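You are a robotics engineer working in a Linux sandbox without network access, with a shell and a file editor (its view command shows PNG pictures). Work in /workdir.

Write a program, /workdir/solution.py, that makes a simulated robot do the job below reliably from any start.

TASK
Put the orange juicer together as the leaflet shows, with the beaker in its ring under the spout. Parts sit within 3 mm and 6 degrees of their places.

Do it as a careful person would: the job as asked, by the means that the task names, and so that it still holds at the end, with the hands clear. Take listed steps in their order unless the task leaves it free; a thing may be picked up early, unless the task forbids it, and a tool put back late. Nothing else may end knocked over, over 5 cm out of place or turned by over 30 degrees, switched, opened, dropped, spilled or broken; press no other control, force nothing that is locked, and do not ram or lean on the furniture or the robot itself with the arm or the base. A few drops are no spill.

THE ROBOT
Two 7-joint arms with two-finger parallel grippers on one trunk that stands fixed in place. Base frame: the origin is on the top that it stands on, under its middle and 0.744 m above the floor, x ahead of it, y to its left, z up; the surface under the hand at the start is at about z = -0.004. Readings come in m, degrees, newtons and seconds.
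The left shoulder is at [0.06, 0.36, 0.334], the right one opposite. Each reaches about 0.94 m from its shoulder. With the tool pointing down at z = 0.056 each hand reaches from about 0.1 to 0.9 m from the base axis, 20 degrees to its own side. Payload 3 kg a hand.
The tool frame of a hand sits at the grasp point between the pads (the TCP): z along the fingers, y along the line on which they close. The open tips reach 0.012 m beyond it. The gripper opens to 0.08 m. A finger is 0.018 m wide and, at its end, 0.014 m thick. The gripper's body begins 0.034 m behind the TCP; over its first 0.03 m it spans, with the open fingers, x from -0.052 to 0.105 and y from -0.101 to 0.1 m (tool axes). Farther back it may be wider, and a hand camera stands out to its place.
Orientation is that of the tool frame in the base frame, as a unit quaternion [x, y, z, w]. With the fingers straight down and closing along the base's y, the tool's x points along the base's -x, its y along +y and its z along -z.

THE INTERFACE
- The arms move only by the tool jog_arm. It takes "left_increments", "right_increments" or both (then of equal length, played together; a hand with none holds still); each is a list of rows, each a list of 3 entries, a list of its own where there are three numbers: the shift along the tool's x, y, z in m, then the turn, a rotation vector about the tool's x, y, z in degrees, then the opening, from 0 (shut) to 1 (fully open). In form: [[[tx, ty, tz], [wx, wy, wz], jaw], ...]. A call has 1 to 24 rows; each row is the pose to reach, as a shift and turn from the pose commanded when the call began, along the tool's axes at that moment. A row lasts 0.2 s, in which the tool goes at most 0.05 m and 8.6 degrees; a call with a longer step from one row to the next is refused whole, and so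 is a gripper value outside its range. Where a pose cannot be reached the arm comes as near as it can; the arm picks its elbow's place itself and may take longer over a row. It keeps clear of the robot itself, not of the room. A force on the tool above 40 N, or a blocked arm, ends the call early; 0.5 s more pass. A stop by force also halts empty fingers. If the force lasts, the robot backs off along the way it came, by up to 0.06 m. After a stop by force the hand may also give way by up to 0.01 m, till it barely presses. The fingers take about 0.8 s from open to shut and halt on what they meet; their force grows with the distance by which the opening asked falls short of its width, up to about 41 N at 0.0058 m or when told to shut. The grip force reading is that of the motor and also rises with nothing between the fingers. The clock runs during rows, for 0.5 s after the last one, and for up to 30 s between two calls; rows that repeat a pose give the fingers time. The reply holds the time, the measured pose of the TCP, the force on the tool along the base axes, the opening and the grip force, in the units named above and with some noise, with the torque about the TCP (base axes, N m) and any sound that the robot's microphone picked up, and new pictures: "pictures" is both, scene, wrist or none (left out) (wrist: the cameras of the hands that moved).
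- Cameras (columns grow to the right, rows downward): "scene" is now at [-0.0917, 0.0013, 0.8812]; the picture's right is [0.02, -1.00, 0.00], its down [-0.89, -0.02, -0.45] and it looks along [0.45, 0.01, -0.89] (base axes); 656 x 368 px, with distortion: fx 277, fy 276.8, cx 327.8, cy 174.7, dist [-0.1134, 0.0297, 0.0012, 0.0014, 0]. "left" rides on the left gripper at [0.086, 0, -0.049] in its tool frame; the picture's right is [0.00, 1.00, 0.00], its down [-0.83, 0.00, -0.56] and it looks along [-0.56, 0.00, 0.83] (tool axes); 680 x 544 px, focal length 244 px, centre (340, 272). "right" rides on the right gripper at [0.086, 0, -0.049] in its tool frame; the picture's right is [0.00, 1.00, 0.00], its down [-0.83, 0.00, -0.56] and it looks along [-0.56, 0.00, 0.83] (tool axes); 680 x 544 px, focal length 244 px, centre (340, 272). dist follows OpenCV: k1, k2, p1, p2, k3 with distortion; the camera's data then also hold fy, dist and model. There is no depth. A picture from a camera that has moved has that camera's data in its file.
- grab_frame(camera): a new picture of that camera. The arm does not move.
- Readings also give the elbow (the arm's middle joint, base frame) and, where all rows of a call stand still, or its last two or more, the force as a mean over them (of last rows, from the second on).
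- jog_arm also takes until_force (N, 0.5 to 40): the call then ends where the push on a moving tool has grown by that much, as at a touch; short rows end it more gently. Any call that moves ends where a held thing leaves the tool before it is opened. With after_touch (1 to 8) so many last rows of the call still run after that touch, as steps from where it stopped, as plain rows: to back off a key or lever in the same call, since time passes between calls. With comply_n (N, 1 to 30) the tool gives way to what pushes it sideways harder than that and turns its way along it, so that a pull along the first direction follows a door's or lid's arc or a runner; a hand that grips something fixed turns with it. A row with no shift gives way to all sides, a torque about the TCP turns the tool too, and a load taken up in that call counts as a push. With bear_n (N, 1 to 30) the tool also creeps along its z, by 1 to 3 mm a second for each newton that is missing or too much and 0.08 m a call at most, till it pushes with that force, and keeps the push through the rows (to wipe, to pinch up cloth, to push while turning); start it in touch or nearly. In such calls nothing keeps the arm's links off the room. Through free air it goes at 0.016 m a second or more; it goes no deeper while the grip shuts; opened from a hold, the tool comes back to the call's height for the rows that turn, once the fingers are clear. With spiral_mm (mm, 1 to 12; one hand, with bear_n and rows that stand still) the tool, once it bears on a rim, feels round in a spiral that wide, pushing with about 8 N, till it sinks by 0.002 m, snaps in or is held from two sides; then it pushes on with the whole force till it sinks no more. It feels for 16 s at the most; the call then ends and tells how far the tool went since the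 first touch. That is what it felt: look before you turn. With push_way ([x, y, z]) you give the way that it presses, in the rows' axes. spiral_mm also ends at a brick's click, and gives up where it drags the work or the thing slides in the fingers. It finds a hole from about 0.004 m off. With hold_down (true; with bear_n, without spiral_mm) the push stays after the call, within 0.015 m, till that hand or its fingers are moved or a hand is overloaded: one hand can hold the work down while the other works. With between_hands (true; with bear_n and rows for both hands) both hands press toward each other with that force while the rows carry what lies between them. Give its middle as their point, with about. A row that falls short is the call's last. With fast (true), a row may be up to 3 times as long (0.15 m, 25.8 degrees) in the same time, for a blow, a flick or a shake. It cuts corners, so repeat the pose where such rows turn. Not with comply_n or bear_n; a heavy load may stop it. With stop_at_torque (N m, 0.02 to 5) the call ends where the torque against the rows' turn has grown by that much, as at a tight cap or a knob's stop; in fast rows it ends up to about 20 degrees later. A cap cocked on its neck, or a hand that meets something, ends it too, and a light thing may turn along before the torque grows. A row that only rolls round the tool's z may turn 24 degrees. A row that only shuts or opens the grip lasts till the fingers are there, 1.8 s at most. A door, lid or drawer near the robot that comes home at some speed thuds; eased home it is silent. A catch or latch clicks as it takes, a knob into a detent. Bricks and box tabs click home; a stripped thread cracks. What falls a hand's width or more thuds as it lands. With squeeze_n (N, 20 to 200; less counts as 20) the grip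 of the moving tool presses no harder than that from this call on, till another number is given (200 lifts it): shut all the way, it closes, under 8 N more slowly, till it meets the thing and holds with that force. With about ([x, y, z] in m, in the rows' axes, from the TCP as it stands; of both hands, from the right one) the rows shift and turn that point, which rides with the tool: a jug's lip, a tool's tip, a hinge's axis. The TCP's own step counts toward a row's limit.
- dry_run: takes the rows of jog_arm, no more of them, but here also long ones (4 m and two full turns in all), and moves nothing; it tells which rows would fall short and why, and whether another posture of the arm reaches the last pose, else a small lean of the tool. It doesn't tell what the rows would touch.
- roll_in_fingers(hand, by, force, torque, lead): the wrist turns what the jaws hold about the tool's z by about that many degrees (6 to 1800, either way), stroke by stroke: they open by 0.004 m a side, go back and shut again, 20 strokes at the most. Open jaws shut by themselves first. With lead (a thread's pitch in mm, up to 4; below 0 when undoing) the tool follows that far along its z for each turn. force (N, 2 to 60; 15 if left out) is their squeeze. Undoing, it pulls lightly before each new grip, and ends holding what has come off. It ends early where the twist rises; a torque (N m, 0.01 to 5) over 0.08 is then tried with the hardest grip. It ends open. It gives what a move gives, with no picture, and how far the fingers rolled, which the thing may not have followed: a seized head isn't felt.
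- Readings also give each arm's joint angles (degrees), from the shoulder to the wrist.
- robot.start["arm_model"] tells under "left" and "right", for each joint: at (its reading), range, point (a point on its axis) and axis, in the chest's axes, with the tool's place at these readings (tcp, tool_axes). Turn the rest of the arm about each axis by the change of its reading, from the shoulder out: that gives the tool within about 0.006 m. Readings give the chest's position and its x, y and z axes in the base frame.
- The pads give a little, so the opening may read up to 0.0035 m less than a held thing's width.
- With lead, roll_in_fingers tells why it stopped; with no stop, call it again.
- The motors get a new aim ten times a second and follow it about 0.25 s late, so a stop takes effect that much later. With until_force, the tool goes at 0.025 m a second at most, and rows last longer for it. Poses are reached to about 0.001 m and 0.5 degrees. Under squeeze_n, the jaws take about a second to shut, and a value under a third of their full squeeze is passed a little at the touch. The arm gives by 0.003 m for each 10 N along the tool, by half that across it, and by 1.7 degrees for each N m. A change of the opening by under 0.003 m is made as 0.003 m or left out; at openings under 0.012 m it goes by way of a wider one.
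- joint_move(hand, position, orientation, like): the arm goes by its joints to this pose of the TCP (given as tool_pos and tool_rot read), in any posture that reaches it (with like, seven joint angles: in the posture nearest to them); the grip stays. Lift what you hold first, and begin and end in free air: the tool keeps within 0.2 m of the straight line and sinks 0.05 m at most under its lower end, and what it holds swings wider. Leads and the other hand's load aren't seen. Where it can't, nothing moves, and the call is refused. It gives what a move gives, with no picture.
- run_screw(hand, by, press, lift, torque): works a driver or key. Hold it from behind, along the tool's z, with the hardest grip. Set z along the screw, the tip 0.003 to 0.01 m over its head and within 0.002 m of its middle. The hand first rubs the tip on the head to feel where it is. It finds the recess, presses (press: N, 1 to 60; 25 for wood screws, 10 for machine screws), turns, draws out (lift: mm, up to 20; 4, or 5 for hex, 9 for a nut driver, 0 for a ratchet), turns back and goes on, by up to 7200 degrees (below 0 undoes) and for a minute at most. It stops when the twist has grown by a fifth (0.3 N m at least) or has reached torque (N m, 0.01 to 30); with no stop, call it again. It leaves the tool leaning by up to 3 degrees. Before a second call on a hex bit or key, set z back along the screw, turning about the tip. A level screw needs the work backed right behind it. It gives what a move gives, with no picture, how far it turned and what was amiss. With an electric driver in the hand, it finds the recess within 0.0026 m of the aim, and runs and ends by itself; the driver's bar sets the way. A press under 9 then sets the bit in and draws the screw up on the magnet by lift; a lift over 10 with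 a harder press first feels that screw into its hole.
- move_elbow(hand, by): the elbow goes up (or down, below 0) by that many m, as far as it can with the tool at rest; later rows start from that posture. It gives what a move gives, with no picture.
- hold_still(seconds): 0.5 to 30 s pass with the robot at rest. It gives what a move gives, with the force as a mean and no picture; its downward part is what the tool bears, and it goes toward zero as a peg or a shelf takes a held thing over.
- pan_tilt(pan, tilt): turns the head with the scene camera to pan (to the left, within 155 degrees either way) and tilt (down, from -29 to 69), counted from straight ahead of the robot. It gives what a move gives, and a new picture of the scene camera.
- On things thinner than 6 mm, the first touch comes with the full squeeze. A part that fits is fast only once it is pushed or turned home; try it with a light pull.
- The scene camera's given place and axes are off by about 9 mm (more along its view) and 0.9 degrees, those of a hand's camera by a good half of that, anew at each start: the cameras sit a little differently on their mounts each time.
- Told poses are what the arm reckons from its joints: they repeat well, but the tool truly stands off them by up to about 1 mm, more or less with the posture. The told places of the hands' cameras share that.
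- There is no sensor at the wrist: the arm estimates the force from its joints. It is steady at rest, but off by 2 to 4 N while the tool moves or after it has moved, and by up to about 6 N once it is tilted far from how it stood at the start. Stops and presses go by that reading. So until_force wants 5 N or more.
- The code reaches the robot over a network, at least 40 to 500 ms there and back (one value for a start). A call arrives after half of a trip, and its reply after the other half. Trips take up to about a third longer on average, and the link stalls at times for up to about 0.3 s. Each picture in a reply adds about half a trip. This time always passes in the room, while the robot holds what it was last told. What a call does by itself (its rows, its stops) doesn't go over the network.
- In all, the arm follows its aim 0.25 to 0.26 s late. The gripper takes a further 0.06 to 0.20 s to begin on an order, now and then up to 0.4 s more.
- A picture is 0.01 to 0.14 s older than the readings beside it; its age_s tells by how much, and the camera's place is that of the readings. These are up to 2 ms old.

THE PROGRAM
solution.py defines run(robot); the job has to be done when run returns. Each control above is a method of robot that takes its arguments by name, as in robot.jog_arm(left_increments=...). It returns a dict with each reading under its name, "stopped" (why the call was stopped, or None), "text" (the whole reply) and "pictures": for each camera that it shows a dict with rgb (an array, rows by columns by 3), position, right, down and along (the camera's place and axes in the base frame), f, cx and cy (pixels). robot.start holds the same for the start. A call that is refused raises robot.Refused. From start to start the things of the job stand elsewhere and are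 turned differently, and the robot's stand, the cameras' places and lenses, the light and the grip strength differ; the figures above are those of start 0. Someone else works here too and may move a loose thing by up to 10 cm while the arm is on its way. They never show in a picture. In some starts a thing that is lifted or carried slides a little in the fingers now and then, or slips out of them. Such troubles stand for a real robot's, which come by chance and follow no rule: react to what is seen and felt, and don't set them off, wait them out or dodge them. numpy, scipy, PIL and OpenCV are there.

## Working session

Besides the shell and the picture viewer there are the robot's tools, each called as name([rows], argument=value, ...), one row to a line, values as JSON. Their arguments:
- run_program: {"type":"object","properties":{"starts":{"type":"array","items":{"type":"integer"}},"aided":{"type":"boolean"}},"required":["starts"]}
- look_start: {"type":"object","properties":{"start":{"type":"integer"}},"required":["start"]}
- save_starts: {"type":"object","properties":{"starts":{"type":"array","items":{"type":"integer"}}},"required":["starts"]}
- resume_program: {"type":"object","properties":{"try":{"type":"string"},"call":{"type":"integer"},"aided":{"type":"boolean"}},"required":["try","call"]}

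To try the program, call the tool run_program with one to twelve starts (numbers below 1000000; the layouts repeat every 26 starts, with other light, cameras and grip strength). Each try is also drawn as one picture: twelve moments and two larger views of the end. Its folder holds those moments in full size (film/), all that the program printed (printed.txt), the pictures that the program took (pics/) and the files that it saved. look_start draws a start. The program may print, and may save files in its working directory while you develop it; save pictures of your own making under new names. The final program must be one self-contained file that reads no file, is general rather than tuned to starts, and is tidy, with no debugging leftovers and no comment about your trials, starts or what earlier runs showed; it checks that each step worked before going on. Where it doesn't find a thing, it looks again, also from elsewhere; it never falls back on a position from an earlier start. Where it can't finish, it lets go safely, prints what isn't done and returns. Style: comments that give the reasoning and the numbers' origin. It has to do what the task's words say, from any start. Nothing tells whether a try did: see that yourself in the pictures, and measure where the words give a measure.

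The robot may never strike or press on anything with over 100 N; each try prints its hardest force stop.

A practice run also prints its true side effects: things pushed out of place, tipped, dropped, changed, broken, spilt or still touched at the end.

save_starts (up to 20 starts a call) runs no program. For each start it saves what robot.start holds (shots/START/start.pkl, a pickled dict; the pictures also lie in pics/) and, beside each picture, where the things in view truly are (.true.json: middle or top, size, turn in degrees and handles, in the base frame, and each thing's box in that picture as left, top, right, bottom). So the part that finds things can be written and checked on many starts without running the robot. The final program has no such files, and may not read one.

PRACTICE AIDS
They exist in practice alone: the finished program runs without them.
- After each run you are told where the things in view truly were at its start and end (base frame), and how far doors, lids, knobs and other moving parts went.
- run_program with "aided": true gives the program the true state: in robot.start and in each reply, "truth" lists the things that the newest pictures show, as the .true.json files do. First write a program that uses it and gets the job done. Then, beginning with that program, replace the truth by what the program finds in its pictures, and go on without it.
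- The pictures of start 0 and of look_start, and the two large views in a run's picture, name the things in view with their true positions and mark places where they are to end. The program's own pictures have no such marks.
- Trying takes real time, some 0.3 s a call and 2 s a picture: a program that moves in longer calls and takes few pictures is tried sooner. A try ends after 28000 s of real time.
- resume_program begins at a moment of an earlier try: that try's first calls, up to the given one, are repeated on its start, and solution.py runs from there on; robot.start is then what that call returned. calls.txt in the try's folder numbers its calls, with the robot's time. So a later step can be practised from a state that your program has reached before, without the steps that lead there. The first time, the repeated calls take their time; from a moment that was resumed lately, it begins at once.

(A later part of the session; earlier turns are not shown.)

run_program(starts=[200,201,202,203,204,205,206,207,208,209,210,211])

```text
start 200: the program ran to its end; ended at 435 s after 289 calls; force stops 0; side effects: none; picture: runs/032_start200/film.png
truly, at the start (base frame, m): juicer base middle [0.267, 0.121, 0.053], turned 82.0 degrees; juice beaker middle [0.443, -0.043, 0.033], turned -143.0 degrees; drive spindle middle [0.249, 0.277, 0.035], turned -105.0 degrees; juicer bowl middle [0.38, 0.521, 0.018], turned 116.0 degrees; pulp strainer middle [0.189, -0.141, 0.003], turned 11.0 degrees; lemon cone middle [0.464, 0.168, 0.017], turned -174.0 degrees; orange cone middle [0.529, 0.081, 0.022], turned -96.0 degrees; dust cover middle [0.498, -0.252, 0.039], turned 62.0 degrees; leaflet middle [0.638, 0.416, 0.128], turned -91.0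 degrees; spindle holder middle [0.249, 0.277, 0.007], turned -105.0 degrees
truly, at the end (base frame, m): juicer base middle [0.267, 0.121, 0.053], turned 82.0 degrees; juice beaker middle [0.335, 0.111, 0.043], turned -142.0 degrees; drive spindle middle [0.227, 0.127, 0.13], turned 142.0 degrees; juicer bowl middle [0.243, 0.124, 0.118], turned 82.0 degrees; pulp strainer middle [0.228, 0.126, 0.125], turned -2.0 degrees; orange cone middle [0.227, 0.127, 0.163], turned -74.0 degrees; dust cover middle [0.228, 0.126, 0.177], turned 121.0 degrees
The beaker is in its place.
The spindle is in its place.
The bowl is in its place.
The strainer is in its place.
The lemon cone is in its place.
The orange cone is in its place.
The cover is in its place.
The juicer is put together.

start 201: the program ran to its end; ended at 641 s after 368 calls; force stops 0; side effects: none; picture: runs/032_start201/film.png
truly, at the start (base frame, m): juicer base middle [0.368, 0.148, 0.057], turned 81.0 degrees; juice beaker middle [0.343, 0.006, 0.037], turned -167.0 degrees; drive spindle middle [0.35, 0.27, 0.039], turned -97.0 degrees; juicer bowl middle [0.303, 0.443, 0.022], turned 73.0 degrees; pulp strainer middle [0.053, -0.148, 0.007], turned -88.0 degrees; lemon cone middle [0.185, 0.031, 0.021], turned 69.0 degrees; orange cone middle [0.201, 0.282, 0.026], turned -128.0 degrees; dust cover middle [0.364, -0.205, 0.043], turned -139.0 degrees; leaflet middle [0.573, 0.454, 0.132], turned -106.0 degrees; spindle holder middle [0.35, 0.27, 0.011], turned -97.0 degrees
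truly, at the end (base frame, m): juicer base middle [0.368, 0.148, 0.057], turned 81.0 degrees; juice beaker middle [0.437, 0.137, 0.047], turned 54.0 degrees; juicer bowl middle [0.345, 0.15, 0.122], turned 81.0 degrees; pulp strainer middle [0.329, 0.153, 0.129], turned -159.0 degrees; orange cone middle [0.33, 0.153, 0.167], turned -143.0 degrees; dust cover middle [0.329, 0.152, 0.181], turned 96.0 degrees
The beaker is in its place.
The spindle is in its place.
The bowl is in its place.
The strainer is in its place.
The lemon cone is in its place.
The orange cone is in its place.
Trying again: the cover slipped out of the fingers.
The cover is in its place.
The juicer is put together.

start 202: the program ran to its end; ended at 436 s after 292 calls; force stops 0; side effects: none; picture: runs/032_start202/film.png
truly, at the start (base frame, m): juicer base middle [0.307, 0.092, 0.051], turned 88.0 degrees; juice beaker middle [0.392, 0.287, 0.03], turned 111.0 degrees; drive spindle middle [0.263, 0.218, 0.033], turned -94.0 degrees; juicer bowl middle [0.356, 0.439, 0.015], turned 75.0 degrees; pulp strainer middle [0.148, -0.187, 0.001], turned -42.0 degrees; lemon cone middle [0.172, 0.234, 0.014], turned 17.0 degrees; orange cone middle [0.251, -0.045, 0.02], turned -82.0 degrees; dust cover middle [0.416, -0.271, 0.037], turned -70.0 degrees; leaflet middle [0.59, 0.38, 0.125], turned -94.0 degrees
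truly, at the end (base frame, m): juicer base middle [0.307, 0.092, 0.051], turned 88.0 degrees; juice beaker middle [0.377, 0.09, 0.04], turned 93.0 degrees; drive spindle middle [0.267, 0.093, 0.128], turned -154.0 degrees; juicer bowl middle [0.284, 0.093, 0.115], turned 88.0 degrees; pulp strainer middle [0.268, 0.094, 0.123], turned 169.0 degrees; orange cone middle [0.268, 0.094, 0.161], turned -26.0 degrees; dust cover middle [0.268, 0.094, 0.175], turned -94.0 degrees
The beaker is in its place.
The spindle is in its place.
The bowl is in its place.
The strainer is in its place.
The lemon cone is in its place.
The orange cone is in its place.
The cover is in its place.
The juicer is put together.

start 203: the program ran to its end; ended at 796 s after 482 calls; force stops 0; side effects: none; picture: runs/032_start203/film.png
truly, at the start (base frame, m): juicer base middle [0.227, 0.063, 0.058], turned 84.0 degrees; juice beaker middle [0.244, -0.123, 0.037], turned -15.0 degrees; drive spindle middle [0.263, 0.241, 0.04], turned -91.0 degrees; juicer bowl middle [0.272, 0.395, 0.022], turned -164.0 degrees; pulp strainer middle [0.092, -0.186, 0.008], turned 129.0 degrees; lemon cone middle [0.346, 0.207, 0.021], turned 109.0 degrees; orange cone middle [0.468, 0.027, 0.027], turned -48.0 degrees; dust cover middle [0.409, -0.276, 0.044], turned 23.0 degrees; leaflet middle [0.528, 0.303, 0.133], turned -98.0 degrees; spindle holder middle [0.263, 0.241, 0.012], turned -91.0 degrees
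truly, at the end (base frame, m): juicer base middle [0.227, 0.064, 0.058], turned 85.0 degrees; juice beaker middle [0.295, 0.057, 0.047], turned -133.0 degrees; drive spindle middle [0.187, 0.068, 0.135], turned 25.0 degrees; juicer bowl middle [0.202, 0.067, 0.122], turned 85.0 degrees; pulp strainer middle [0.187, 0.068, 0.13], turned -1.0 degrees; lemon cone middle [0.187, 0.069, 0.159], turned -95.0 degrees; orange cone middle [0.187, 0.069, 0.168], turned -26.0 degrees; dust cover middle [0.186, 0.069, 0.182], turned 87.0 degrees; cooling block middle [0.061, -0.73, 0.01], turned -96.0 degrees; drip grid middle [0.049, -0.855, 0.01], turned -96.0 degrees
The beaker is in its place.
The spindle is in its place.
The bowl stays 0.005 m over its seat.
The bowl stays 0.005 m over its seat.
The bowl stays 0.005 m over its seat.
Trying again: the bowl does not go in.
The bowl is in its place.
The strainer is in its place.
The lemon cone is in its place.
The orange cone is in its place.
The cover is in its place.
The juicer is put together.

start 204: the program ran to its end; ended at 593 s after 305 calls; force stops 0; side effects: none; picture: runs/032_start204/film.png
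truly, at the start (base frame, m): juicer base middle [0.309, 0.003, 0.057], turned -92.0 degrees; juice beaker middle [0.083, 0.073, 0.036], turned -4.0 degrees; drive spindle middle [0.215, 0.16, 0.039], turned -113.0 degrees; juicer bowl middle [0.24, 0.41, 0.021], turned 9.0 degrees; pulp strainer middle [0.26, -0.313, 0.007], turned 5.0 degrees; lemon cone middle [0.371, 0.18, 0.02], turned -54.0 degrees; orange cone middle [0.19, -0.171, 0.026], turned -49.0 degrees; dust cover middle [0.573, -0.276, 0.043], turned -132.0 degrees; leaflet middle [0.58, 0.305, 0.131], turned -86.0 degrees
truly, at the end (base frame, m): juicer base middle [0.309, 0.003, 0.057], turned -92.0 degrees; juice beaker middle [0.24, 0.006, 0.046], turned 101.0 degrees; juicer bowl middle [0.334, 0.002, 0.121], turned -92.0 degrees; pulp strainer middle [0.35, 0.001, 0.129], turned 28.0 degrees; lemon cone middle [0.349, 0.001, 0.158], turned -98.0 degrees; orange cone middle [0.351, 0.001, 0.167], turned 22.0 degrees; dust cover middle [0.35, 0.002, 0.181], turned -148.0 degrees
The beaker is in its place.
The spindle is in its place.
The bowl is in its place.
The strainer is in its place.
The lemon cone is in its place.
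The orange cone is in its place.
The cover is in its place.
The juicer is put together.

start 205: the program ran to its end; ended at 676 s after 353 calls; force stops 0; side effects: none; picture: runs/032_start205/film.png
truly, at the start (base frame, m): juicer base middle [0.482, -0.134, 0.053], turned -3.0 degrees; juice beaker middle [0.353, -0.252, 0.032], turned -100.0 degrees; drive spindle middle [0.283, 0.147, 0.035], turned -91.0 degrees; juicer bowl middle [0.287, -0.087, 0.017], turned 58.0 degrees; pulp strainer middle [0.269, -0.393, 0.003], turned 131.0 degrees; lemon cone middle [0.072, 0.175, 0.016], turned -46.0 degrees; orange cone middle [0.369, 0.063, 0.022], turned 4.0 degrees; dust cover middle [0.507, -0.341, 0.039], turned 6.0 degrees; leaflet middle [0.564, 0.273, 0.127], turned -103.0 degrees; spindle holder middle [0.283, 0.147, 0.007], turned -91.0 degrees
truly, at the end (base frame, m): juicer base middle [0.482, -0.134, 0.053], turned -3.0 degrees; juice beaker middle [0.479, -0.203, 0.042], turned 70.0 degrees; juicer bowl middle [0.484, -0.109, 0.117], turned -2.0 degrees; pulp strainer middle [0.485, -0.093, 0.125], turned -70.0 degrees; orange cone middle [0.486, -0.094, 0.163], turned 98.0 degrees; dust cover middle [0.484, -0.094, 0.177], turned 69.0 degrees
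The beaker is in its place.
Trying again: the spindle slipped out of the fingers.
The spindle is in its place.
The bowl is in its place.
The strainer is in its place.
The lemon cone is in its place.
The orange cone is in its place.
The cover is in its place.
The juicer is put together.

start 206: the program ran to its end; ended at 515 s after 327 calls; force stops 0; side effects: none; picture: runs/032_start206/film.png
truly, at the start (base frame, m): juicer base middle [0.339, -0.016, 0.053], turned -92.0 degrees; juice beaker middle [0.463, -0.17, 0.032], turned 78.0 degrees; drive spindle middle [0.239, 0.133, 0.035], turned -86.0 degrees; juicer bowl middle [0.368, 0.366, 0.017], turned -164.0 degrees; pulp strainer middle [0.235, -0.205, 0.003], turned -175.0 degrees; lemon cone middle [0.137, 0.251, 0.016], turned -13.0 degrees; orange cone middle [0.404, 0.122, 0.022], turned -177.0 degrees; dust cover middle [0.501, -0.327, 0.039], turned 55.0 degrees; leaflet middle [0.601, 0.206, 0.127], turned -92.0 degrees; spindle holder middle [0.239, 0.133, 0.007], turned -86.0 degrees
truly, at the end (base frame, m): juicer base middle [0.339, -0.016, 0.053], turned -92.0 degrees; juice beaker middle [0.27, -0.014, 0.042], turned -82.0 degrees; juicer bowl middle [0.363, -0.016, 0.117], turned -92.0 degrees; pulp strainer middle [0.379, -0.017, 0.125], turned -151.0 degrees; orange cone middle [0.38, -0.017, 0.163], turned -61.0 degrees; dust cover middle [0.379, -0.016, 0.177], turned 49.0 degrees
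The beaker is in its place.
The spindle is in its place.
The bowl is in its place.
The strainer is in its place.
The lemon cone is in its place.
The orange cone is in its place.
The cover is in its place.
The juicer is put together.

start 207: the program ran to its end; ended at 505 s after 337 calls; force stops 0; side effects: none; picture: runs/032_start207/film.png
truly, at the start (base frame, m): juicer base middle [0.21, 0.095, 0.05], turned 91.0 degrees; juice beaker middle [0.339, -0.146, 0.029], turned 57.0 degrees; drive spindle middle [0.343, 0.258, 0.032], turned -101.0 degrees; juicer bowl middle [0.309, 0.438, 0.014], turned -63.0 degrees; pulp strainer middle [0.304, -0.297, 0.0], turned 18.0 degrees; lemon cone middle [0.152, 0.254, 0.013], turned -53.0 degrees; orange cone middle [0.461, -0.088, 0.019], turned -149.0 degrees; dust cover middle [0.491, -0.328, 0.036], turned -176.0 degrees; leaflet middle [0.627, 0.369, 0.125], turned -95.0 degrees; spindle holder middle [0.343, 0.258, 0.004], turned -101.0 degrees
truly, at the end (base frame, m): juicer base middle [0.294, 0.045, 0.05], turned 91.0 degrees; juice beaker middle [0.363, 0.046, 0.039], turned -48.0 degrees; drive spindle middle [0.254, 0.045, 0.127], turned 28.0 degrees; juicer bowl middle [0.27, 0.045, 0.114], turned 90.0 degrees; pulp strainer middle [0.253, 0.045, 0.122], turned 61.0 degrees; lemon cone middle [0.254, 0.045, 0.151], turned 26.0 degrees; orange cone middle [0.253, 0.046, 0.16], turned -162.0 degrees; dust cover middle [0.254, 0.046, 0.174], turned -113.0 degrees
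The beaker is in its place.
The spindle is in its place.
The bowl is in its place.
The strainer is in its place.
The lemon cone is in its place.
The orange cone is in its place.
The cover is in its place.
The juicer is put together.

start 208: the program ran to its end; ended at 433 s after 301 calls; force stops 0; side effects: none; picture: runs/032_start208/film.png
truly, at the start (base frame, m): juicer base middle [0.372, 0.024, 0.054], turned 88.0 degrees; juice beaker middle [0.39, -0.131, 0.034], turned 159.0 degrees; drive spindle middle [0.316, 0.195, 0.036], turned -61.0 degrees; juicer bowl middle [0.376, 0.386, 0.019], turned -148.0 degrees; pulp strainer middle [0.195, -0.236, 0.004], turned -36.0 degrees; lemon cone middle [0.207, 0.285, 0.018], turned 84.0 degrees; orange cone middle [0.167, 0.168, 0.023], turned -88.0 degrees; dust cover middle [0.472, -0.28, 0.04], turned -16.0 degrees; leaflet middle [0.612, 0.338, 0.129], turned -88.0 degrees; spindle holder middle [0.316, 0.195, 0.008], turned -61.0 degrees
truly, at the end (base frame, m): juicer base middle [0.372, 0.024, 0.054], turned 88.0 degrees; juice beaker middle [0.441, 0.021, 0.044], turned 170.0 degrees; drive spindle middle [0.332, 0.025, 0.131], turned -93.0 degrees; juicer bowl middle [0.348, 0.024, 0.119], turned 88.0 degrees; pulp strainer middle [0.332, 0.025, 0.126], turned -42.0 degrees; lemon cone middle [0.332, 0.025, 0.156], turned 145.0 degrees; orange cone middle [0.332, 0.026, 0.164], turned -141.0 degrees; dust cover middle [0.333, 0.025, 0.178], turned 26.0 degrees
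The beaker is in its place.
The spindle is in its place.
The bowl is in its place.
The strainer is in its place.
The lemon cone is in its place.
The orange cone is in its place.
The cover is in its place.
The juicer is put together.

start 209: the program ran to its end; ended at 552 s after 304 calls; force stops 0; side effects: none; picture: runs/032_start209/film.png
truly, at the start (base frame, m): juicer base middle [0.534, 0.061, 0.051], turned 92.0 degrees; juice beaker middle [0.295, 0.071, 0.03], turned -64.0 degrees; drive spindle middle [0.304, 0.188, 0.033], turned -56.0 degrees; juicer bowl middle [0.278, 0.435, 0.015], turned -137.0 degrees; pulp strainer middle [0.119, -0.165, 0.001], turned -168.0 degrees; lemon cone middle [0.441, 0.188, 0.014], turned -11.0 degrees; orange cone middle [0.321, -0.158, 0.02], turned -26.0 degrees; dust cover middle [0.546, -0.199, 0.037], turned -172.0 degrees; leaflet middle [0.578, 0.475, 0.126], turned -92.0 degrees; spindle holder middle [0.304, 0.188, 0.005], turned -56.0 degrees
truly, at the end (base frame, m): juicer base middle [0.534, 0.061, 0.051], turned 92.0 degrees; juice beaker middle [0.603, 0.065, 0.04], turned -89.0 degrees; juicer bowl middle [0.509, 0.061, 0.115], turned 93.0 degrees; pulp strainer middle [0.495, 0.059, 0.123], turned 110.0 degrees; orange cone middle [0.494, 0.06, 0.161], turned -1.0 degrees; dust cover middle [0.494, 0.06, 0.175], turned -20.0 degrees
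The beaker is in its place.
The spindle is in its place.
The bowl is in its place.
The strainer is in its place.
The lemon cone is in its place.
The orange cone is in its place.
The cover is in its place.
The juicer is put together.

start 210: the program ran to its end; ended at 477 s after 306 calls; force stops 0; side effects: none; picture: runs/032_start210/film.png
truly, at the start (base frame, m): juicer base middle [0.328, 0.091, 0.049], turned -84.0 degrees; juice beaker middle [0.138, 0.058, 0.028], turned 127.0 degrees; drive spindle middle [0.282, 0.223, 0.031], turned -101.0 degrees; juicer bowl middle [0.265, 0.419, 0.013], turned 119.0 degrees; pulp strainer middle [0.208, -0.184, -0.001], turned -90.0 degrees; lemon cone middle [0.412, 0.237, 0.012], turned -6.0 degrees; orange cone middle [0.265, -0.056, 0.018], turned -44.0 degrees; dust cover middle [0.502, -0.131, 0.035], turned -120.0 degrees; leaflet middle [0.598, 0.38, 0.124], turned -87.0 degrees; spindle holder middle [0.282, 0.223, 0.003], turned -101.0 degrees
truly, at the end (base frame, m): juicer base middle [0.328, 0.091, 0.049], turned -84.0 degrees; juice beaker middle [0.26, 0.084, 0.038], turned -105.0 degrees; juicer bowl middle [0.353, 0.094, 0.113], turned -85.0 degrees; pulp strainer middle [0.369, 0.095, 0.121], turned -25.0 degrees; orange cone middle [0.37, 0.096, 0.159], turned -60.0 degrees; dust cover middle [0.369, 0.096, 0.173], turned -110.0 degrees
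The beaker is in its place.
The spindle is in its place.
The bowl is in its place.
The strainer is in its place.
The lemon cone is in its place.
The orange cone is in its place.
The cover is in its place.
The juicer is put together.

start 211: the program ran to its end; ended at 642 s after 361 calls; force stops 0; side effects: none; picture: runs/032_start211/film.png
truly, at the start (base frame, m): juicer base middle [0.346, 0.163, 0.056], turned -109.0 degrees; juice beaker middle [0.52, -0.123, 0.036], turned -132.0 degrees; drive spindle middle [0.157, 0.244, 0.038], turned -67.0 degrees; juicer bowl middle [0.326, 0.526, 0.021], turned -18.0 degrees; pulp strainer middle [0.184, -0.228, 0.006], turned -109.0 degrees; lemon cone middle [0.289, 0.318, 0.02], turned -82.0 degrees; orange cone middle [0.538, 0.024, 0.025], turned 29.0 degrees; dust cover middle [0.376, -0.074, 0.042], turned -176.0 degrees; leaflet middle [0.602, 0.411, 0.131], turned -90.0 degrees
truly, at the end (base frame, m): juicer base middle [0.346, 0.163, 0.056], turned -109.0 degrees; juice beaker middle [0.281, 0.187, 0.046], turned 11.0 degrees; juicer bowl middle [0.37, 0.154, 0.121], turned -109.0 degrees; pulp strainer middle [0.384, 0.149, 0.128], turned -59.0 degrees; orange cone middle [0.385, 0.15, 0.166], turned 18.0 degrees; dust cover middle [0.384, 0.149, 0.18], turned -147.0 degrees
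Trying again: the beaker slipped out of the fingers.
The beaker is in its place.
The spindle is in its place.
The bowl is in its place.
The strainer is in its place.
The lemon cone is in its place.
The orange cone is in its place.
The cover is in its place.
The juicer is put together.
```

```bash
cd /workdir/runs/032_start203; sed -n '/PLAN bowl/,/bowl is in its/p' dev.txt | grep -v "PLAN \(strainer\|lemon\|orange\|cover\|beaker\|spindle\)" | tail -n +1 | cut -c1-170 | sed -n '/spindle is in its/,$p' | head -110
```

```text
[114] >>> The spindle is in its place.
[114] PLAN bowl 3.49 ('right', 0, True) cpu 1 t 204.10
[119]    follow bowl 1 True [0.76] moved 0.6 [275.4 379.4  -0.4] yaw -159.1 tilt 0.0
[123]    follow bowl 1 True [0.69, 0.76, 0.23, 0.15] moved 0.3 [275.5 379.6  -0.4] yaw -156.1 tilt 0.0
[127]    follow bowl 1 True [0.71] moved 0.5 [275.6 380.   -0.4] yaw -155.8 tilt 0.0
[133]    grip 1.30 1.10 change [ 0.7  0.2  0.3 -0.6  0.2 -0.6] w 3.80 [276.5 379.2  68.2] yaw -153.6 tilt 0.4
[138]    grip 1.36 1.16 change [-0.3 -0.2 -0.4  0.2 -0.1  0.1] w 3.80 [186.6  66.6 195. ] yaw 83.3 tilt 0.4
[138]    follow base 1 True [0.8] moved 0.3 [187.2  67.2  -0.5] yaw 83.4 tilt 0.5
[141]    grip 1.38 1.18 change [ 0.1  0.2  0.2 -0.1 -0.1  0. ] w 3.80 [187.   66.4 128.5] yaw 83.2 tilt 0.2
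[141]    follow base 1 True [0.75] moved 0.2 [187.   67.1  -0.5] yaw 83.3 tilt 0.5
[143]    lower [0.6 0.2 6.4] F [-0.9 -0.6  0.2]
[145]    grip 1.19 1.08 change [-0.9 -0.1 -0.1  0.6  0.6  0.7] w 3.80 [188.1  66.6 106.9] yaw 82.7 tilt 1.7
[148]    lower [0.9 0.8 6.5] F [-3.3  0.1  2.1]
[150]    grip 1.29 1.10 change [-0.2  0.2 -0.   0.4  1.  -0.3] w 4.00 [188.4  66.3 106. ] yaw 85.4 tilt 2.4
[153]    lower [1.  0.5 6.8] F [-2.9 -0.1  2.4]
[155]    grip 1.23 1.03 change [ 0.3 -0.2  0.3 -0.1  0.5  0.4] w 4.00 [188.5  65.9 105.7] yaw 80.1 tilt 2.7
[158]    lower [ 1.6 -0.6  4.3] F [-1.7  0.9  2.2]
[160]    grip 1.29 1.08 change [-0.5  0.2 -0.2  0.5  0.6 -0.3] w 4.20 [188.5  66.  104.3] yaw 87.8 tilt 3.8
[163]    lower [1.1 0.  5.6] F [-3.8  1.1  2.2]
[165]    grip 1.22 1.02 change [ 0.4 -0.4 -0.1 -0.2  0.2 -0.4] w 4.20 [188.3  66.  104.6] yaw 78.4 tilt 3.8
[165] >>> The bowl stays 0.005 m over its seat.
[170]    grip 1.03 1.24 change [ 1.3  0.2 -0.1 -1.1 -1.3 -0.5] w 3.80 [186.   65.8 193.4] yaw 83.7 tilt 1.5
[170]    follow base 1 True [0.78] moved 0.1 [187.1  67.2  -0.6] yaw 83.3 tilt 0.5
[173]    grip 1.43 1.23 change [ 0.1 -0.   0.2 -0.1  0.  -0. ] w 3.80 [186.4  66.5 128.1] yaw 83.7 tilt 0.4
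[173]    follow base 1 True [0.7] moved 0.2 [186.9  67.3  -0.7] yaw 83.3 tilt 0.5
[175]    lower [0.8 0.5 5.9] F [-1.7 -0.1  2.1]
[176] STOPPED jog_arm stopped in row 10 (right hand): it sank and bears again, or is held from two sides; the commanded pose is now the measured one
[176] spiral ['the right tool went since the first touch: [-0.0018, -0.0019, -0.0041]', 'stopped in row 10 (right hand): it sank and bears again, or is held from two side
[177]    lower [-0.7  0.1  3.6] F [ 0.2  0.8 -0.4]
[179]    grip 0.88 1.03 change [-0.  -0.1 -0.5  0.3  1.8 -0.3] w 3.80 [186.7  66.  104.2] yaw 84.4 tilt 3.9
[182]    lower [-0.2 -0.3  4.4] F [-0.9  0.8 -1. ]
[183] spiral ['the right tool went since the first touch: [0.0015, -0.0032, -0.0008]']
[184]    lower [ 0.1 -0.5  4.2] F [ 1.7  2.3 -1.7]
[186]    grip 1.27 1.02 change [-0.8 -0.1 -0.5 -0.1 -0.7  0.6] w 3.80 [186.7  66.2 104.3] yaw 88.7 tilt 4.2
[189]    lower [-0.3  0.7  4.8] F [-0.2 -0.7 -0.7]
[190] spiral ['the right tool went since the first touch: [0.0021, -0.0032, -0.0009]']
[191]    lower [ 0.7 -0.   4.7] F [-1.6 -0.4 -3. ]
[193]    grip 1.26 1.07 change [ 0.4  0.5 -0.1 -0.1 -1.1 -0.1] w 3.80 [188.   66.6 104.4] yaw 86.4 tilt 4.7
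[196]    lower [0.6 0.5 4.7] F [-1.5  0.9 -1.8]
[197] spiral ['the right tool went since the first touch: [0.0005, -0.002, -0.0008]']
[198]    lower [ 0.2 -0.9  4.1] F [0.  2.1 0.3]
[200]    grip 1.31 1.05 change [-0.1 -0.2 -0.8  0.2 -0.8 -0.2] w 3.80 [187.1  66.1 104.9] yaw 94.6 tilt 4.9
[203]    lower [ 0.4 -0.2  5.6] F [ 0.4  3.7 -0.4]
[204] STOPPED jog_arm stopped in row 10 (right hand): it sank and bears again, or is held from two sides; the commanded pose is now the measured one
[204] spiral ['the right tool went since the first touch: [-0.0004, 0.002, 0.0003]', 'stopped in row 10 (right hand): it sank and bears again, or is held from two sides; 
[205]    lower [0.5 0.5 5.1] F [-0.1  0.  -1.2]
[207]    grip 1.23 1.03 change [-0.1 -0.1 -0.  -0.1  0.1  0.6] w 3.80 [187.9  66.4 104.8] yaw 82.5 tilt 4.8
[207] >>> The bowl stays 0.005 m over its seat.
[212]    grip 1.33 1.13 change [-0.3 -0.   0.2 -0.2 -0.1  0.1] w 3.80 [186.9  65.7 194.2] yaw 83.2 tilt 0.2
[212]    follow base 1 True [0.81] moved 0.3 [186.7  67.5  -1. ] yaw 83.9 tilt 0.5
[215]    grip 1.37 1.17 change [ 0.3  0.3 -0.2  0.  -0.   0.1] w 3.80 [186.5  65.9 128.9] yaw 83.6 tilt 0.1
[215]    follow base 1 True [0.72] moved 0.4 [186.6  67.2  -0.3] yaw 83.8 tilt 0.5
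[217]    lower [0.5 0.7 7. ] F [-1.2  0.7  0.1]
[218] STOPPED jog_arm stopped in row 10 (right hand): it sank and bears again, or is held from two sides; the commanded pose is now the measured one
[218] spiral ['the right tool went since the first touch: [-0.0016, -0.0003, -0.005]', 'stopped in row 10 (right hand): it sank and bears again, or is held from two sides
[219]    lower [0.2 1.2 4.1] F [-1.1  1.2 -0.9]
[221]    grip 1.24 1.01 change [ 0.4 -0.3  0.2  0.3  1.8 -0.5] w 3.80 [187.7  67.1 104.2] yaw 84.3 tilt 3.9
[224]    lower [1.1 0.3 4.4] F [-0.5  0.4 -0.7]
[225] spiral ['the right tool went since the first touch: [0.0007, -0.0045, -0.0012]']
[226]    lower [-0.2 -0.2  4. ] F [-0.2  0.9 -2.3]
[228]    grip 1.26 1.07 change [ 0.   0.1 -0.5  0.   0.1 -0.1] w 3.80 [186.2  66.6 104.2] yaw 90.6 tilt 4.2
[231]    lower [-0.4  0.8  4.9] F [ 1.3 -1.5 -1.7]
[232] spiral ['the right tool went since the first touch: [0.0011, -0.0009, -0.0009]']
[233]    lower [-0.6  2.   4.3] F [ 2.6 -2.5 -1.3]
[235]    grip 1.29 1.06 change [ 0.6 -0.1 -0.5 -0.2 -0.8  0.1] w 3.70 [186.1  68.2 104.1] yaw 88.4 tilt 4.5
[238]    lower [-0.8  1.7  4.8] F [-0.4 -0.4 -2. ]
[239] spiral ['the right tool went since the first touch: [0.0046, -0.0067, -0.0008]']
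[240]    lower [-0.6  0.4  4.5] F [ 1.1  0.4 -1.8]
[242]    grip 1.30 1.11 change [-0.1 -0.1 -0.2 -0.1 -0.1 -0.4] w 3.50 [185.6  67.2 104.4] yaw 101.3 tilt 4.7
[245]    lower [-1.1  1.3  4.9] F [ 1.4 -0.5  0.2]
[246] STOPPED jog_arm stopped in row 10 (right hand): it sank and bears again, or is held from two sides; the commanded pose is now the measured one
[246] spiral ['the right tool went since the first touch: [0.0009, 0.001, 0.0001]', 'stopped in row 10 (right hand): it sank and bears again, or is held from two sides; t
[247]    lower [-0.9  3.7  5. ] F [ 0.7 -0.1 -2. ]
[249]    grip 1.22 1.04 change [ 0.5  0.2 -0.5 -0.1  0.8  0.6] w 3.50 [186.7  68.5 105. ] yaw 92.7 tilt 5.1
[249] >>> The bowl stays 0.005 m over its seat.
[250] >>> Trying again: the bowl does not go in.
[255]    lower [ 202.2 -162.9 -100.2] F [-0.1  0.   3.4]
[270] HUNT bowl 4 True score 0.89 share 0.71 [390.1 -96.8  -0.4] [390.1 -96.8  -0.4] yaw -79.5 tilt 0.0 level True
[270] PLAN bowl 1.70 ('right', 0, True) cpu 1 t 503.50
[275]    follow bowl 1 True [0.86] moved 0.1 [390.2 -96.8  -0.4] yaw -79.6 tilt 0.0
[279]    follow bowl 1 True [0.82] moved 0.4 [390.  -96.5  -0.4] yaw -79.7 tilt 0.0
[283]    follow bowl 1 True [0.78] moved 0.1 [390.  -96.6  -0.4] yaw -79.9 tilt 0.0
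[289]    grip 1.58 1.38 change [-0.1  0.3 -0.2  0.4 -0.1  0.4] w 2.90 [390.3 -96.8  69.4] yaw -80.1 tilt 0.2
[295]    grip 1.41 1.22 change [ 0.3 -0.   0.4  0.1  0.1  0.2] w 2.90 [186.8  66.7 194.8] yaw 83.8 tilt 0.3
[295]    follow base 1 True [0.8] moved 0.6 [186.2  67.7  -1.6] yaw 84.0 tilt 0.5
[298]    grip 1.42 1.22 change [-0.1 -0.2 -0.2 -0.   0.   0. ] w 2.90 [185.8  66.2 127.6] yaw 83.8 tilt 0.2
[298]    follow base 1 True [0.8] moved 0.5 [186.1  67.2  -1.3] yaw 84.4 tilt 0.6
[300]    lower [-0.   1.2  0.4] F [-1.8  0.7 -0.5]
[304]    follow base 1 True [0.68] moved 0.8 [186.   68.3  -0.9] yaw 83.7 tilt 0.4
[304] SEATED? bowl True level 0.77 free 0.51 score 0.69 [-0.1  0.1  0. ] t0 [-0.1  0.2  0.2] t0 [186.   67.6  99.4] yaw 83.7 tilt 0.2
[304] >>> The bowl is in its place.
```

```bash
cd /workdir/runs/032_start203; grep -v "PLAN" dev.txt | head -40 | cut -c1-170; cd /workdir/dev; cat rl.py; OMP_NUM_THREADS=1 python3 rl.py 032_start203 119 123 127 133 138 141
```

```text
[22]    travel left True 4 [-130.   -8.    0.  132.    0.   56.    0.]
[37] discover 8 -0.38 
      base [187.4  67.8  -0.4] yaw 83.9 tilt 0.5 
      leaflet [528.  304.   -0.5] yaw -98.0 tilt 0.0 
      bowl [276.4 381.1  -0.4] yaw -160.1 tilt 0.0 
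      strainer [  91.4 -184.6   -0.4] yaw 14.8 tilt 0.0 
      cover [ 407.5 -275.2   -0.4] yaw 3.8 tilt 0.0 
      orange cone [467.5  27.1  -0.4] yaw 5.8 tilt 0.0 
      lemon cone [345.3 209.1  -0.4] yaw -0.2 tilt 0.0 
      holder [263.3 242.7  -0.4] yaw -0.7 tilt 0.0 
      beaker [ 243.1 -121.9   -0.4] yaw -2.8 tilt 0.0 
      spindle [263.3 242.7   4.6] yaw -0.7 tilt 0.0 [array([ 2.4,  0.5, -3.2,  0.4,  0.4, -0.6]), array([-1.2,  3.4, -5.2,  0.3,  0.5,  0.2])]
[44]    travel left True 4 [ 72.  13.  -3. 134.   1.  33.   1.]
[47]    follow beaker 1 True [0.71] moved 1.2 [ 244.  -122.6   -0.4] yaw -2.3 tilt 0.0
[51]    follow beaker 1 True [0.71] moved 0.4 [ 244.4 -122.8   -0.4] yaw -2.6 tilt 0.0
[55]    follow beaker 1 True [0.67, 0.69, 0.15, 0.2] moved 0.4 [ 244.2 -123.1   -0.4] yaw -2.3 tilt 0.0
[61]    grip 1.25 1.05 change [ 0.3 -0.   0.   0.4  0.  -0. ] w 56.60 [ 244.5 -122.3   69.5] yaw -157.5 tilt 0.1
[66]    grip 1.28 1.08 change [-0.3  0.   0.1  0.1  0.  -0. ] w 56.60 [307.   55.3 124.7] yaw 84.2 tilt 0.4
[66]    follow base 1 True [0.62] moved 0.4 [187.7  68.   -0.7] yaw 83.6 tilt 0.5
[69]    grip 1.48 1.28 change [ 0.1  0.  -0.2 -0.1 -0.1 -0. ] w 56.60 [298.9  55.5  29. ] yaw 83.7 tilt 0.2
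[69]    follow base 1 True [0.62] moved 0.2 [187.8  67.9  -0.6] yaw 83.5 tilt 0.3
[71]    lower [ 0.4 -1.  -0.2] F [-0.1  0.   2.4]
[75]    follow base 1 True [0.68] moved 0.3 [187.8  68.2  -0.5] yaw 83.3 tilt 0.5
[75] SEATED? beaker True level 0.76 free 0.52 score 0.76 [ 0.1 -0.1 -0. ] t0 [ 0.3 -0.3 -0. ] t0 [296.1  55.3   9.8] yaw 83.4 tilt 0.4
[75] >>> The beaker is in its place.
[84]    travel right True 5 [ 67.  30.   5. 108.  -4.  42.  14.]
[98]    square 11.80 11.80 [262.6 241.1   4.6] yaw -31.8 tilt 0.0
[105]    follow base 1 True [0.82] moved 0.9 [187.2  67.5  -0.5] yaw 83.2 tilt 0.5
[108]    follow base 1 True [0.8] moved 0.2 [187.   67.4  -0.8] yaw 83.1 tilt 0.5
[110]    lower [-0.3  0.7  0.6] F [-0.6  0.3  2.7]
[114]    follow base 1 True [0.75] moved 0.2 [186.9  67.3  -0.9] yaw 83.1 tilt 0.4
[114] SEATED? spindle True level 0.78 free 0.29 score 0.59 [-0.   0.2  0. ] t0 [ 5.2 -0.1 -0.2] t5 [187.   66.7  99.1] yaw 83.1 tilt 0.1
[114] >>> The spindle is in its place.
[119]    follow bowl 1 True [0.76] moved 0.6 [275.4 379.4  -0.4] yaw -159.1 tilt 0.0
[123]    follow bowl 1 True [0.69, 0.76, 0.23, 0.15] moved 0.3 [275.5 379.6  -0.4] yaw -156.1 tilt 0.0
[127]    follow bowl 1 True [0.71] moved 0.5 [275.6 380.   -0.4] yaw -155.8 tilt 0.0
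[133]    grip 1.30 1.10 change [ 0.7  0.2  0.3 -0.6  0.2 -0.6] w 3.80 [276.5 379.2  68.2] yaw -153.6 tilt 0.4
[138]    grip 1.36 1.16 change [-0.3 -0.2 -0.4  0.2 -0.1  0.1] w 3.80 [186.6  66.6 195. ] yaw 83.3 tilt 0.4
[138]    follow base 1 True [0.8] moved 0.3 [187.2  67.2  -0.5] yaw 83.4 tilt 0.5
[141]    grip 1.38 1.18 change [ 0.1  0.2  0.2 -0.1 -0.1  0. ] w 3.80 [187.   66.4 128.5] yaw 83.2 tilt 0.2
# load views of a try by call number
from vlib import *
import re
class Try:
    def __init__(s,t):
        s.d=glob.glob('/workdir/runs/*'+t)[0]; s.L=pickle.load(open(s.d+'/log.pkl','rb'))
        s.g=[i for i,e in enumerate(s.L) if e[0]=='grab_frame']
        s.p=[f for f in sorted(glob.glob(s.d+'/pics/*.png'),key=lambda f:int(f.split('/')[-1].split('_')[0])) if '/000_' not in f]
        m=re.findall(r'array\(\[([^\]]*)\]\)',open(s.d+'/dev.txt').read())[:2]
        s.A={k:FakeArm(k) for k in SIDES}
        for k,x in zip(SIDES,m):
            x=np.array(eval('['+x+']')); s.A[k].mount=nudged(np.eye(4),np.r_[x[:3]/1000,np.radians(x[3:])])
    def view(s,i):
        c,a,r=s.L[i]; sd=a['camera']; e={**s.L[i-1][2],**r,**r['pictures'][sd],'cam':sd,'rgb':cv2.imread(s.p[s.g.index(i)])[...,::-1].copy()}
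        return mkview(e,s.A[sd])
    def views(s,a,b): return [s.view(i) for i in s.g if a<=i<=b]
    def world(s):
        W=World(); W.discover([s.view(i) for i in s.g[:8]]); return W
    def truth(s,i): return {NAMES[t['name']]:t for t in s.L[i][2].get('truth',[]) if t['name'] in NAMES}
def raw(v,label=''):
    im=v.rgb[...,::-1].copy(); cv2.putText(im,label,(5,20),0,0.6,(0,0,255),2); return im
if __name__=='__main__':
    T=Try(sys.argv[1]); show([raw(T.view(int(i)),i) for i in sys.argv[2:]],2)
```

View /tmp/m.png

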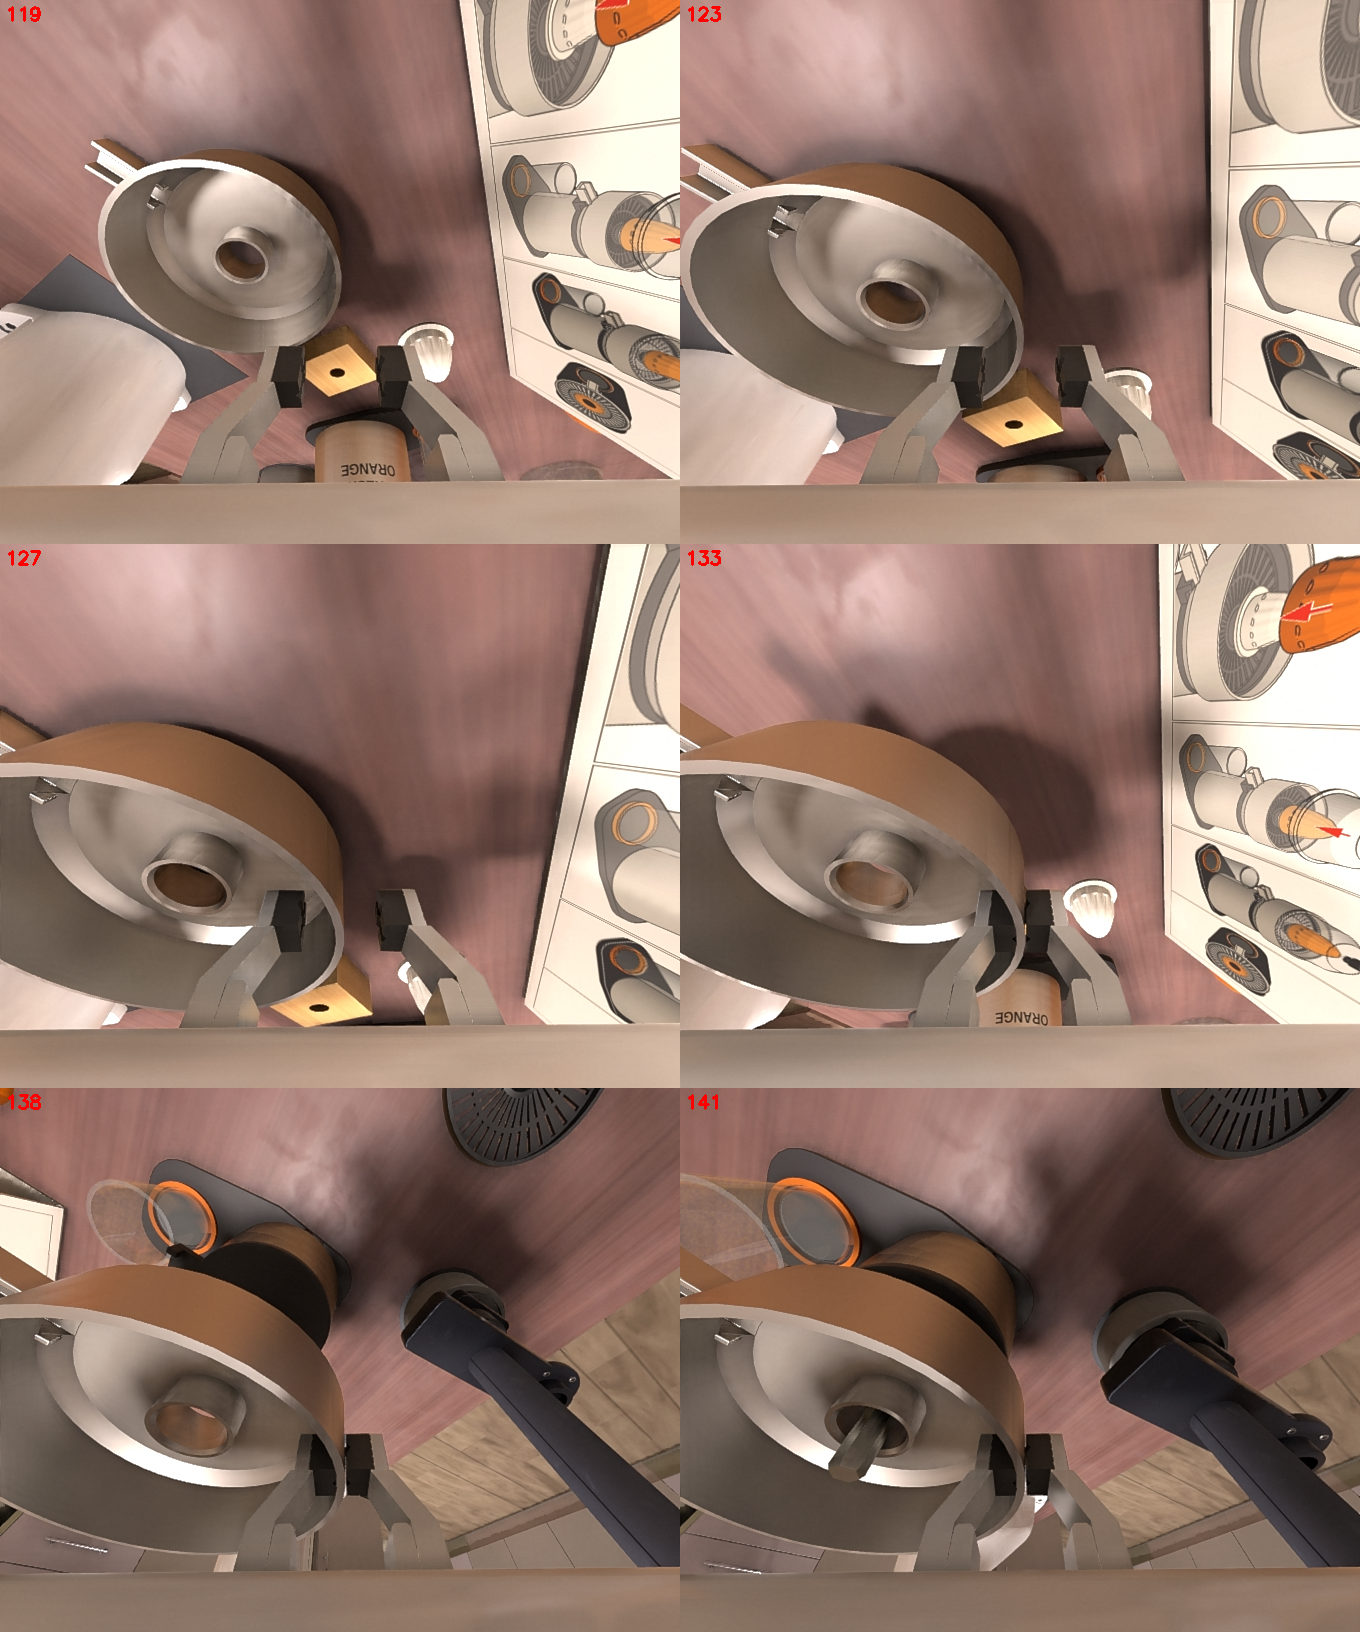

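```bash
cd /workdir/dev; cat vlib.py; cat hb.py
```

```text
import glob,pickle,time,sys
src=''.join(open(f).read() for f in sorted(glob.glob('/workdir/dev/src/[1-6]*.py')))
exec(compile(src,'src','exec'))
np.set_printoptions(precision=2,suppress=True,linewidth=200)
NAMES={'juicer base':'base','juice beaker':'beaker','drive spindle':'spindle','spindle holder':'holder','juicer bowl':'bowl','pulp strainer':'strainer','lemon cone':'lemon cone','orange cone':'orange cone','dust cover':'cover','leaflet':'leaflet'}
class FakeArm:
    def __init__(s,side): s.side=side; s.mount=np.eye(4)
def mkview(e,arm):
    sd=e['cam']; arm.tool=pose(e[sd+'_tool_pos'],Rotation.from_quat(e[sd+'_tool_rot']).as_matrix()); arm.width=e[sd+'_grip_width']
    v=View(arm,e); v.rgb=e['rgb']; v.e=e; return v
def tframe(t):
    n=NAMES[t['name']]; z=t['foot_top_z'][0]
    return upright(*t['centre'][:2],z,t['yaw'])@pose((0,{'base':0.04,'bowl':0.0155}.get(n,0),0))
def truths(entries):
    T={}
    for e in entries:
        for t in e.get('truth',[]):
            if t['name'] in NAMES: T[NAMES[t['name']]]=tframe(t)
    if 'holder' in T: T['holder'][2,3]=T['base'][2,3] if 'base' in T else T['holder'][2,3]-0.005
    elif 'spindle' in T: T['holder']=raised(T['spindle'],-0.005)
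    return T
def survey(n):
    L=pickle.load(open(glob.glob(f'/workdir/runs/01[56]_start{n}/log.pkl')[0],'rb')); A={s:FakeArm(s) for s in SIDES}
    return A,[mkview(e,A[e['cam']]) for e in L[1:]],truths(L)
STARTS=[26,27,28,29,30,32,34,35,37,41,45,47,49,51]
def overlay(v,bodies,others=(),size=400,whole=False,label=''):
    O=[v.outline(b,list(others)+list(bodies)+v.fingers) for b in bodies]
    U=np.vstack([v.pixels(o[0]) for o in O]); N=np.vstack([o[1] for o in O]); k=v.shows(U); U=U[k]; N=N[k]
    if whole or not len(U): c0=np.array([340,272.]); s=size/680
    else: c0=(U.min(0)+U.max(0))/2; s=min(size*0.88/max(np.ptp(U,axis=0).max(),1),7)
    M=np.array([[s,0,size/2-s*c0[0]],[0,s,size/2-s*c0[1]]]); im=cv2.warpAffine(v.rgb[...,::-1].copy(),M,(size,size),flags=cv2.INTER_CUBIC); im=((im/255.)**0.65*255).astype(np.uint8)
    for u in U: cv2.circle(im,tuple(np.round((u*s+M[:,2])*8).astype(int)),7,(0,255,0),-1,cv2.LINE_AA,3)
    cv2.putText(im,label,(5,18),0,0.55,(0,255,255),1)
    return im
def show(ims,n=5,fn='/tmp/m.png'):
    ims=list(ims)
    while len(ims)%n: ims.append(ims[0]*0)
    cv2.imwrite(fn,np.vstack([np.hstack(ims[i:i+n]) for i in range(0,len(ims),n)]))
def mm6(t): return np.r_[t[:3]*1000,np.degrees(t[3:])]

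def log13():
    return sum((pickle.load(open(f'/workdir/runs/{f}_start13/log.pkl','rb')) for f in ('010','013','014')),[])
# benchmark of hunts from logs
from rl import *
import os
def cached_world(T):
    f='/workdir/dev/cache/'+T.d.split('/')[-1]+'.pkl'; os.makedirs('/workdir/dev/cache',exist_ok=True)
    if not os.path.exists(f):
        W=T.world(); pickle.dump(({n:b.frame for n,b in W.bodies.items()},W.table,W.wall,{k:a.mount for k,a in T.A.items()}),open(f,'wb'))
    fr,tb,wl,mo=pickle.load(open(f,'rb')); W=World(); W.table=tb; W.wall=wl; W.bodies={n:Body(SHAPES[n],x) for n,x in fr.items()}
    for k in mo: T.A[k].mount=mo[k]
    return W
def cases(names,pat='0[2-9]*'):
    for d in sorted(glob.glob('/workdir/runs/'+pat)):
        if not os.path.exists(d+'/dev.txt'): continue
        H=[(int(i),n) for i,n in re.findall(r'\[(\d+)\] HUNT ([a-z ]+?) 4 ',open(d+'/dev.txt').read()) if n in names]
        if not H: continue
        T=Try(d.split('/')[-1])
        if len(T.g)!=len(T.p): continue
        for i,n in H:
            g=[k for k in T.g if k<=i]; tr={}
            for k in g[-4:]: tr.update(T.truth(k))
            if n not in tr: continue
            al={}
            for k in g: al.update(T.truth(k))
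            def make(T=T,i=i,n=n,g=g,al=al):
                W=cached_world(T); V=[T.view(k) for k in g[-4:]]
                for k,t in al.items():
                    if k not in (n,'leaflet'): W.bodies[k]=Body(SHAPES[k],tframe(t))
                W.installed=list(PARTS)[:list(PARTS).index(n)]
                W.bodies[n]=Body(SHAPES[n],upright(*np.mean([v.tool[:2,3] for v in V],0),W.table)); return W,V
            yield d.split('/')[-1].replace('_start','/')+f'@{i}',n,tr[n],make
def cerr(n,f,t): return np.linalg.norm(placed(middle(n,f),(0,-0.0155*(n=='bowl'),0))-t['centre'])*1000
def bench(names,pat='0[2-9]*',part=None,cond=lambda t:True):
    import vlib
    LB=[]; _b=vlib.best
    def b2(p): p=list(p); LB[:]=p; return _b(p)
    vlib.best=b2
    for k,(lab,n,t,make) in enumerate(c for c in cases(names,pat) if cond(c[2])):
        if part is not None and k%2!=part: continue
        W,V=make(); t0=time.process_time(); r=W.hunt(PARTS[n],V,tiles_round(W.frame(n),0.2)); f=W.frame(n)
        ok=lambda f:cerr(n,f,t)<5 and (abs(tilt_of(f)-t['tilt'])<6 or n=='spindle' and abs(180-tilt_of(f)-t['tilt'])<6)
        print(lab,n[:3],t['tilt'],'ok' if ok(f) else f'BAD {cerr(n,f,t):.0f}mm t{tilt_of(f):.0f}','' if r else 'DOUBT',f"{max([s for s,f in LB if ok(f)],default=0):.2f}/{max([s for s,f in LB if cerr(n,f,t)>15],default=0):.2f}",f'{time.process_time()-t0:.0f}s',flush=True)
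    vlib.best=_b
if __name__=='__main__':
    from collections import Counter
    print(Counter((n,t['tilt']>10) for l,n,t,m in cases(list(PARTS))))
```

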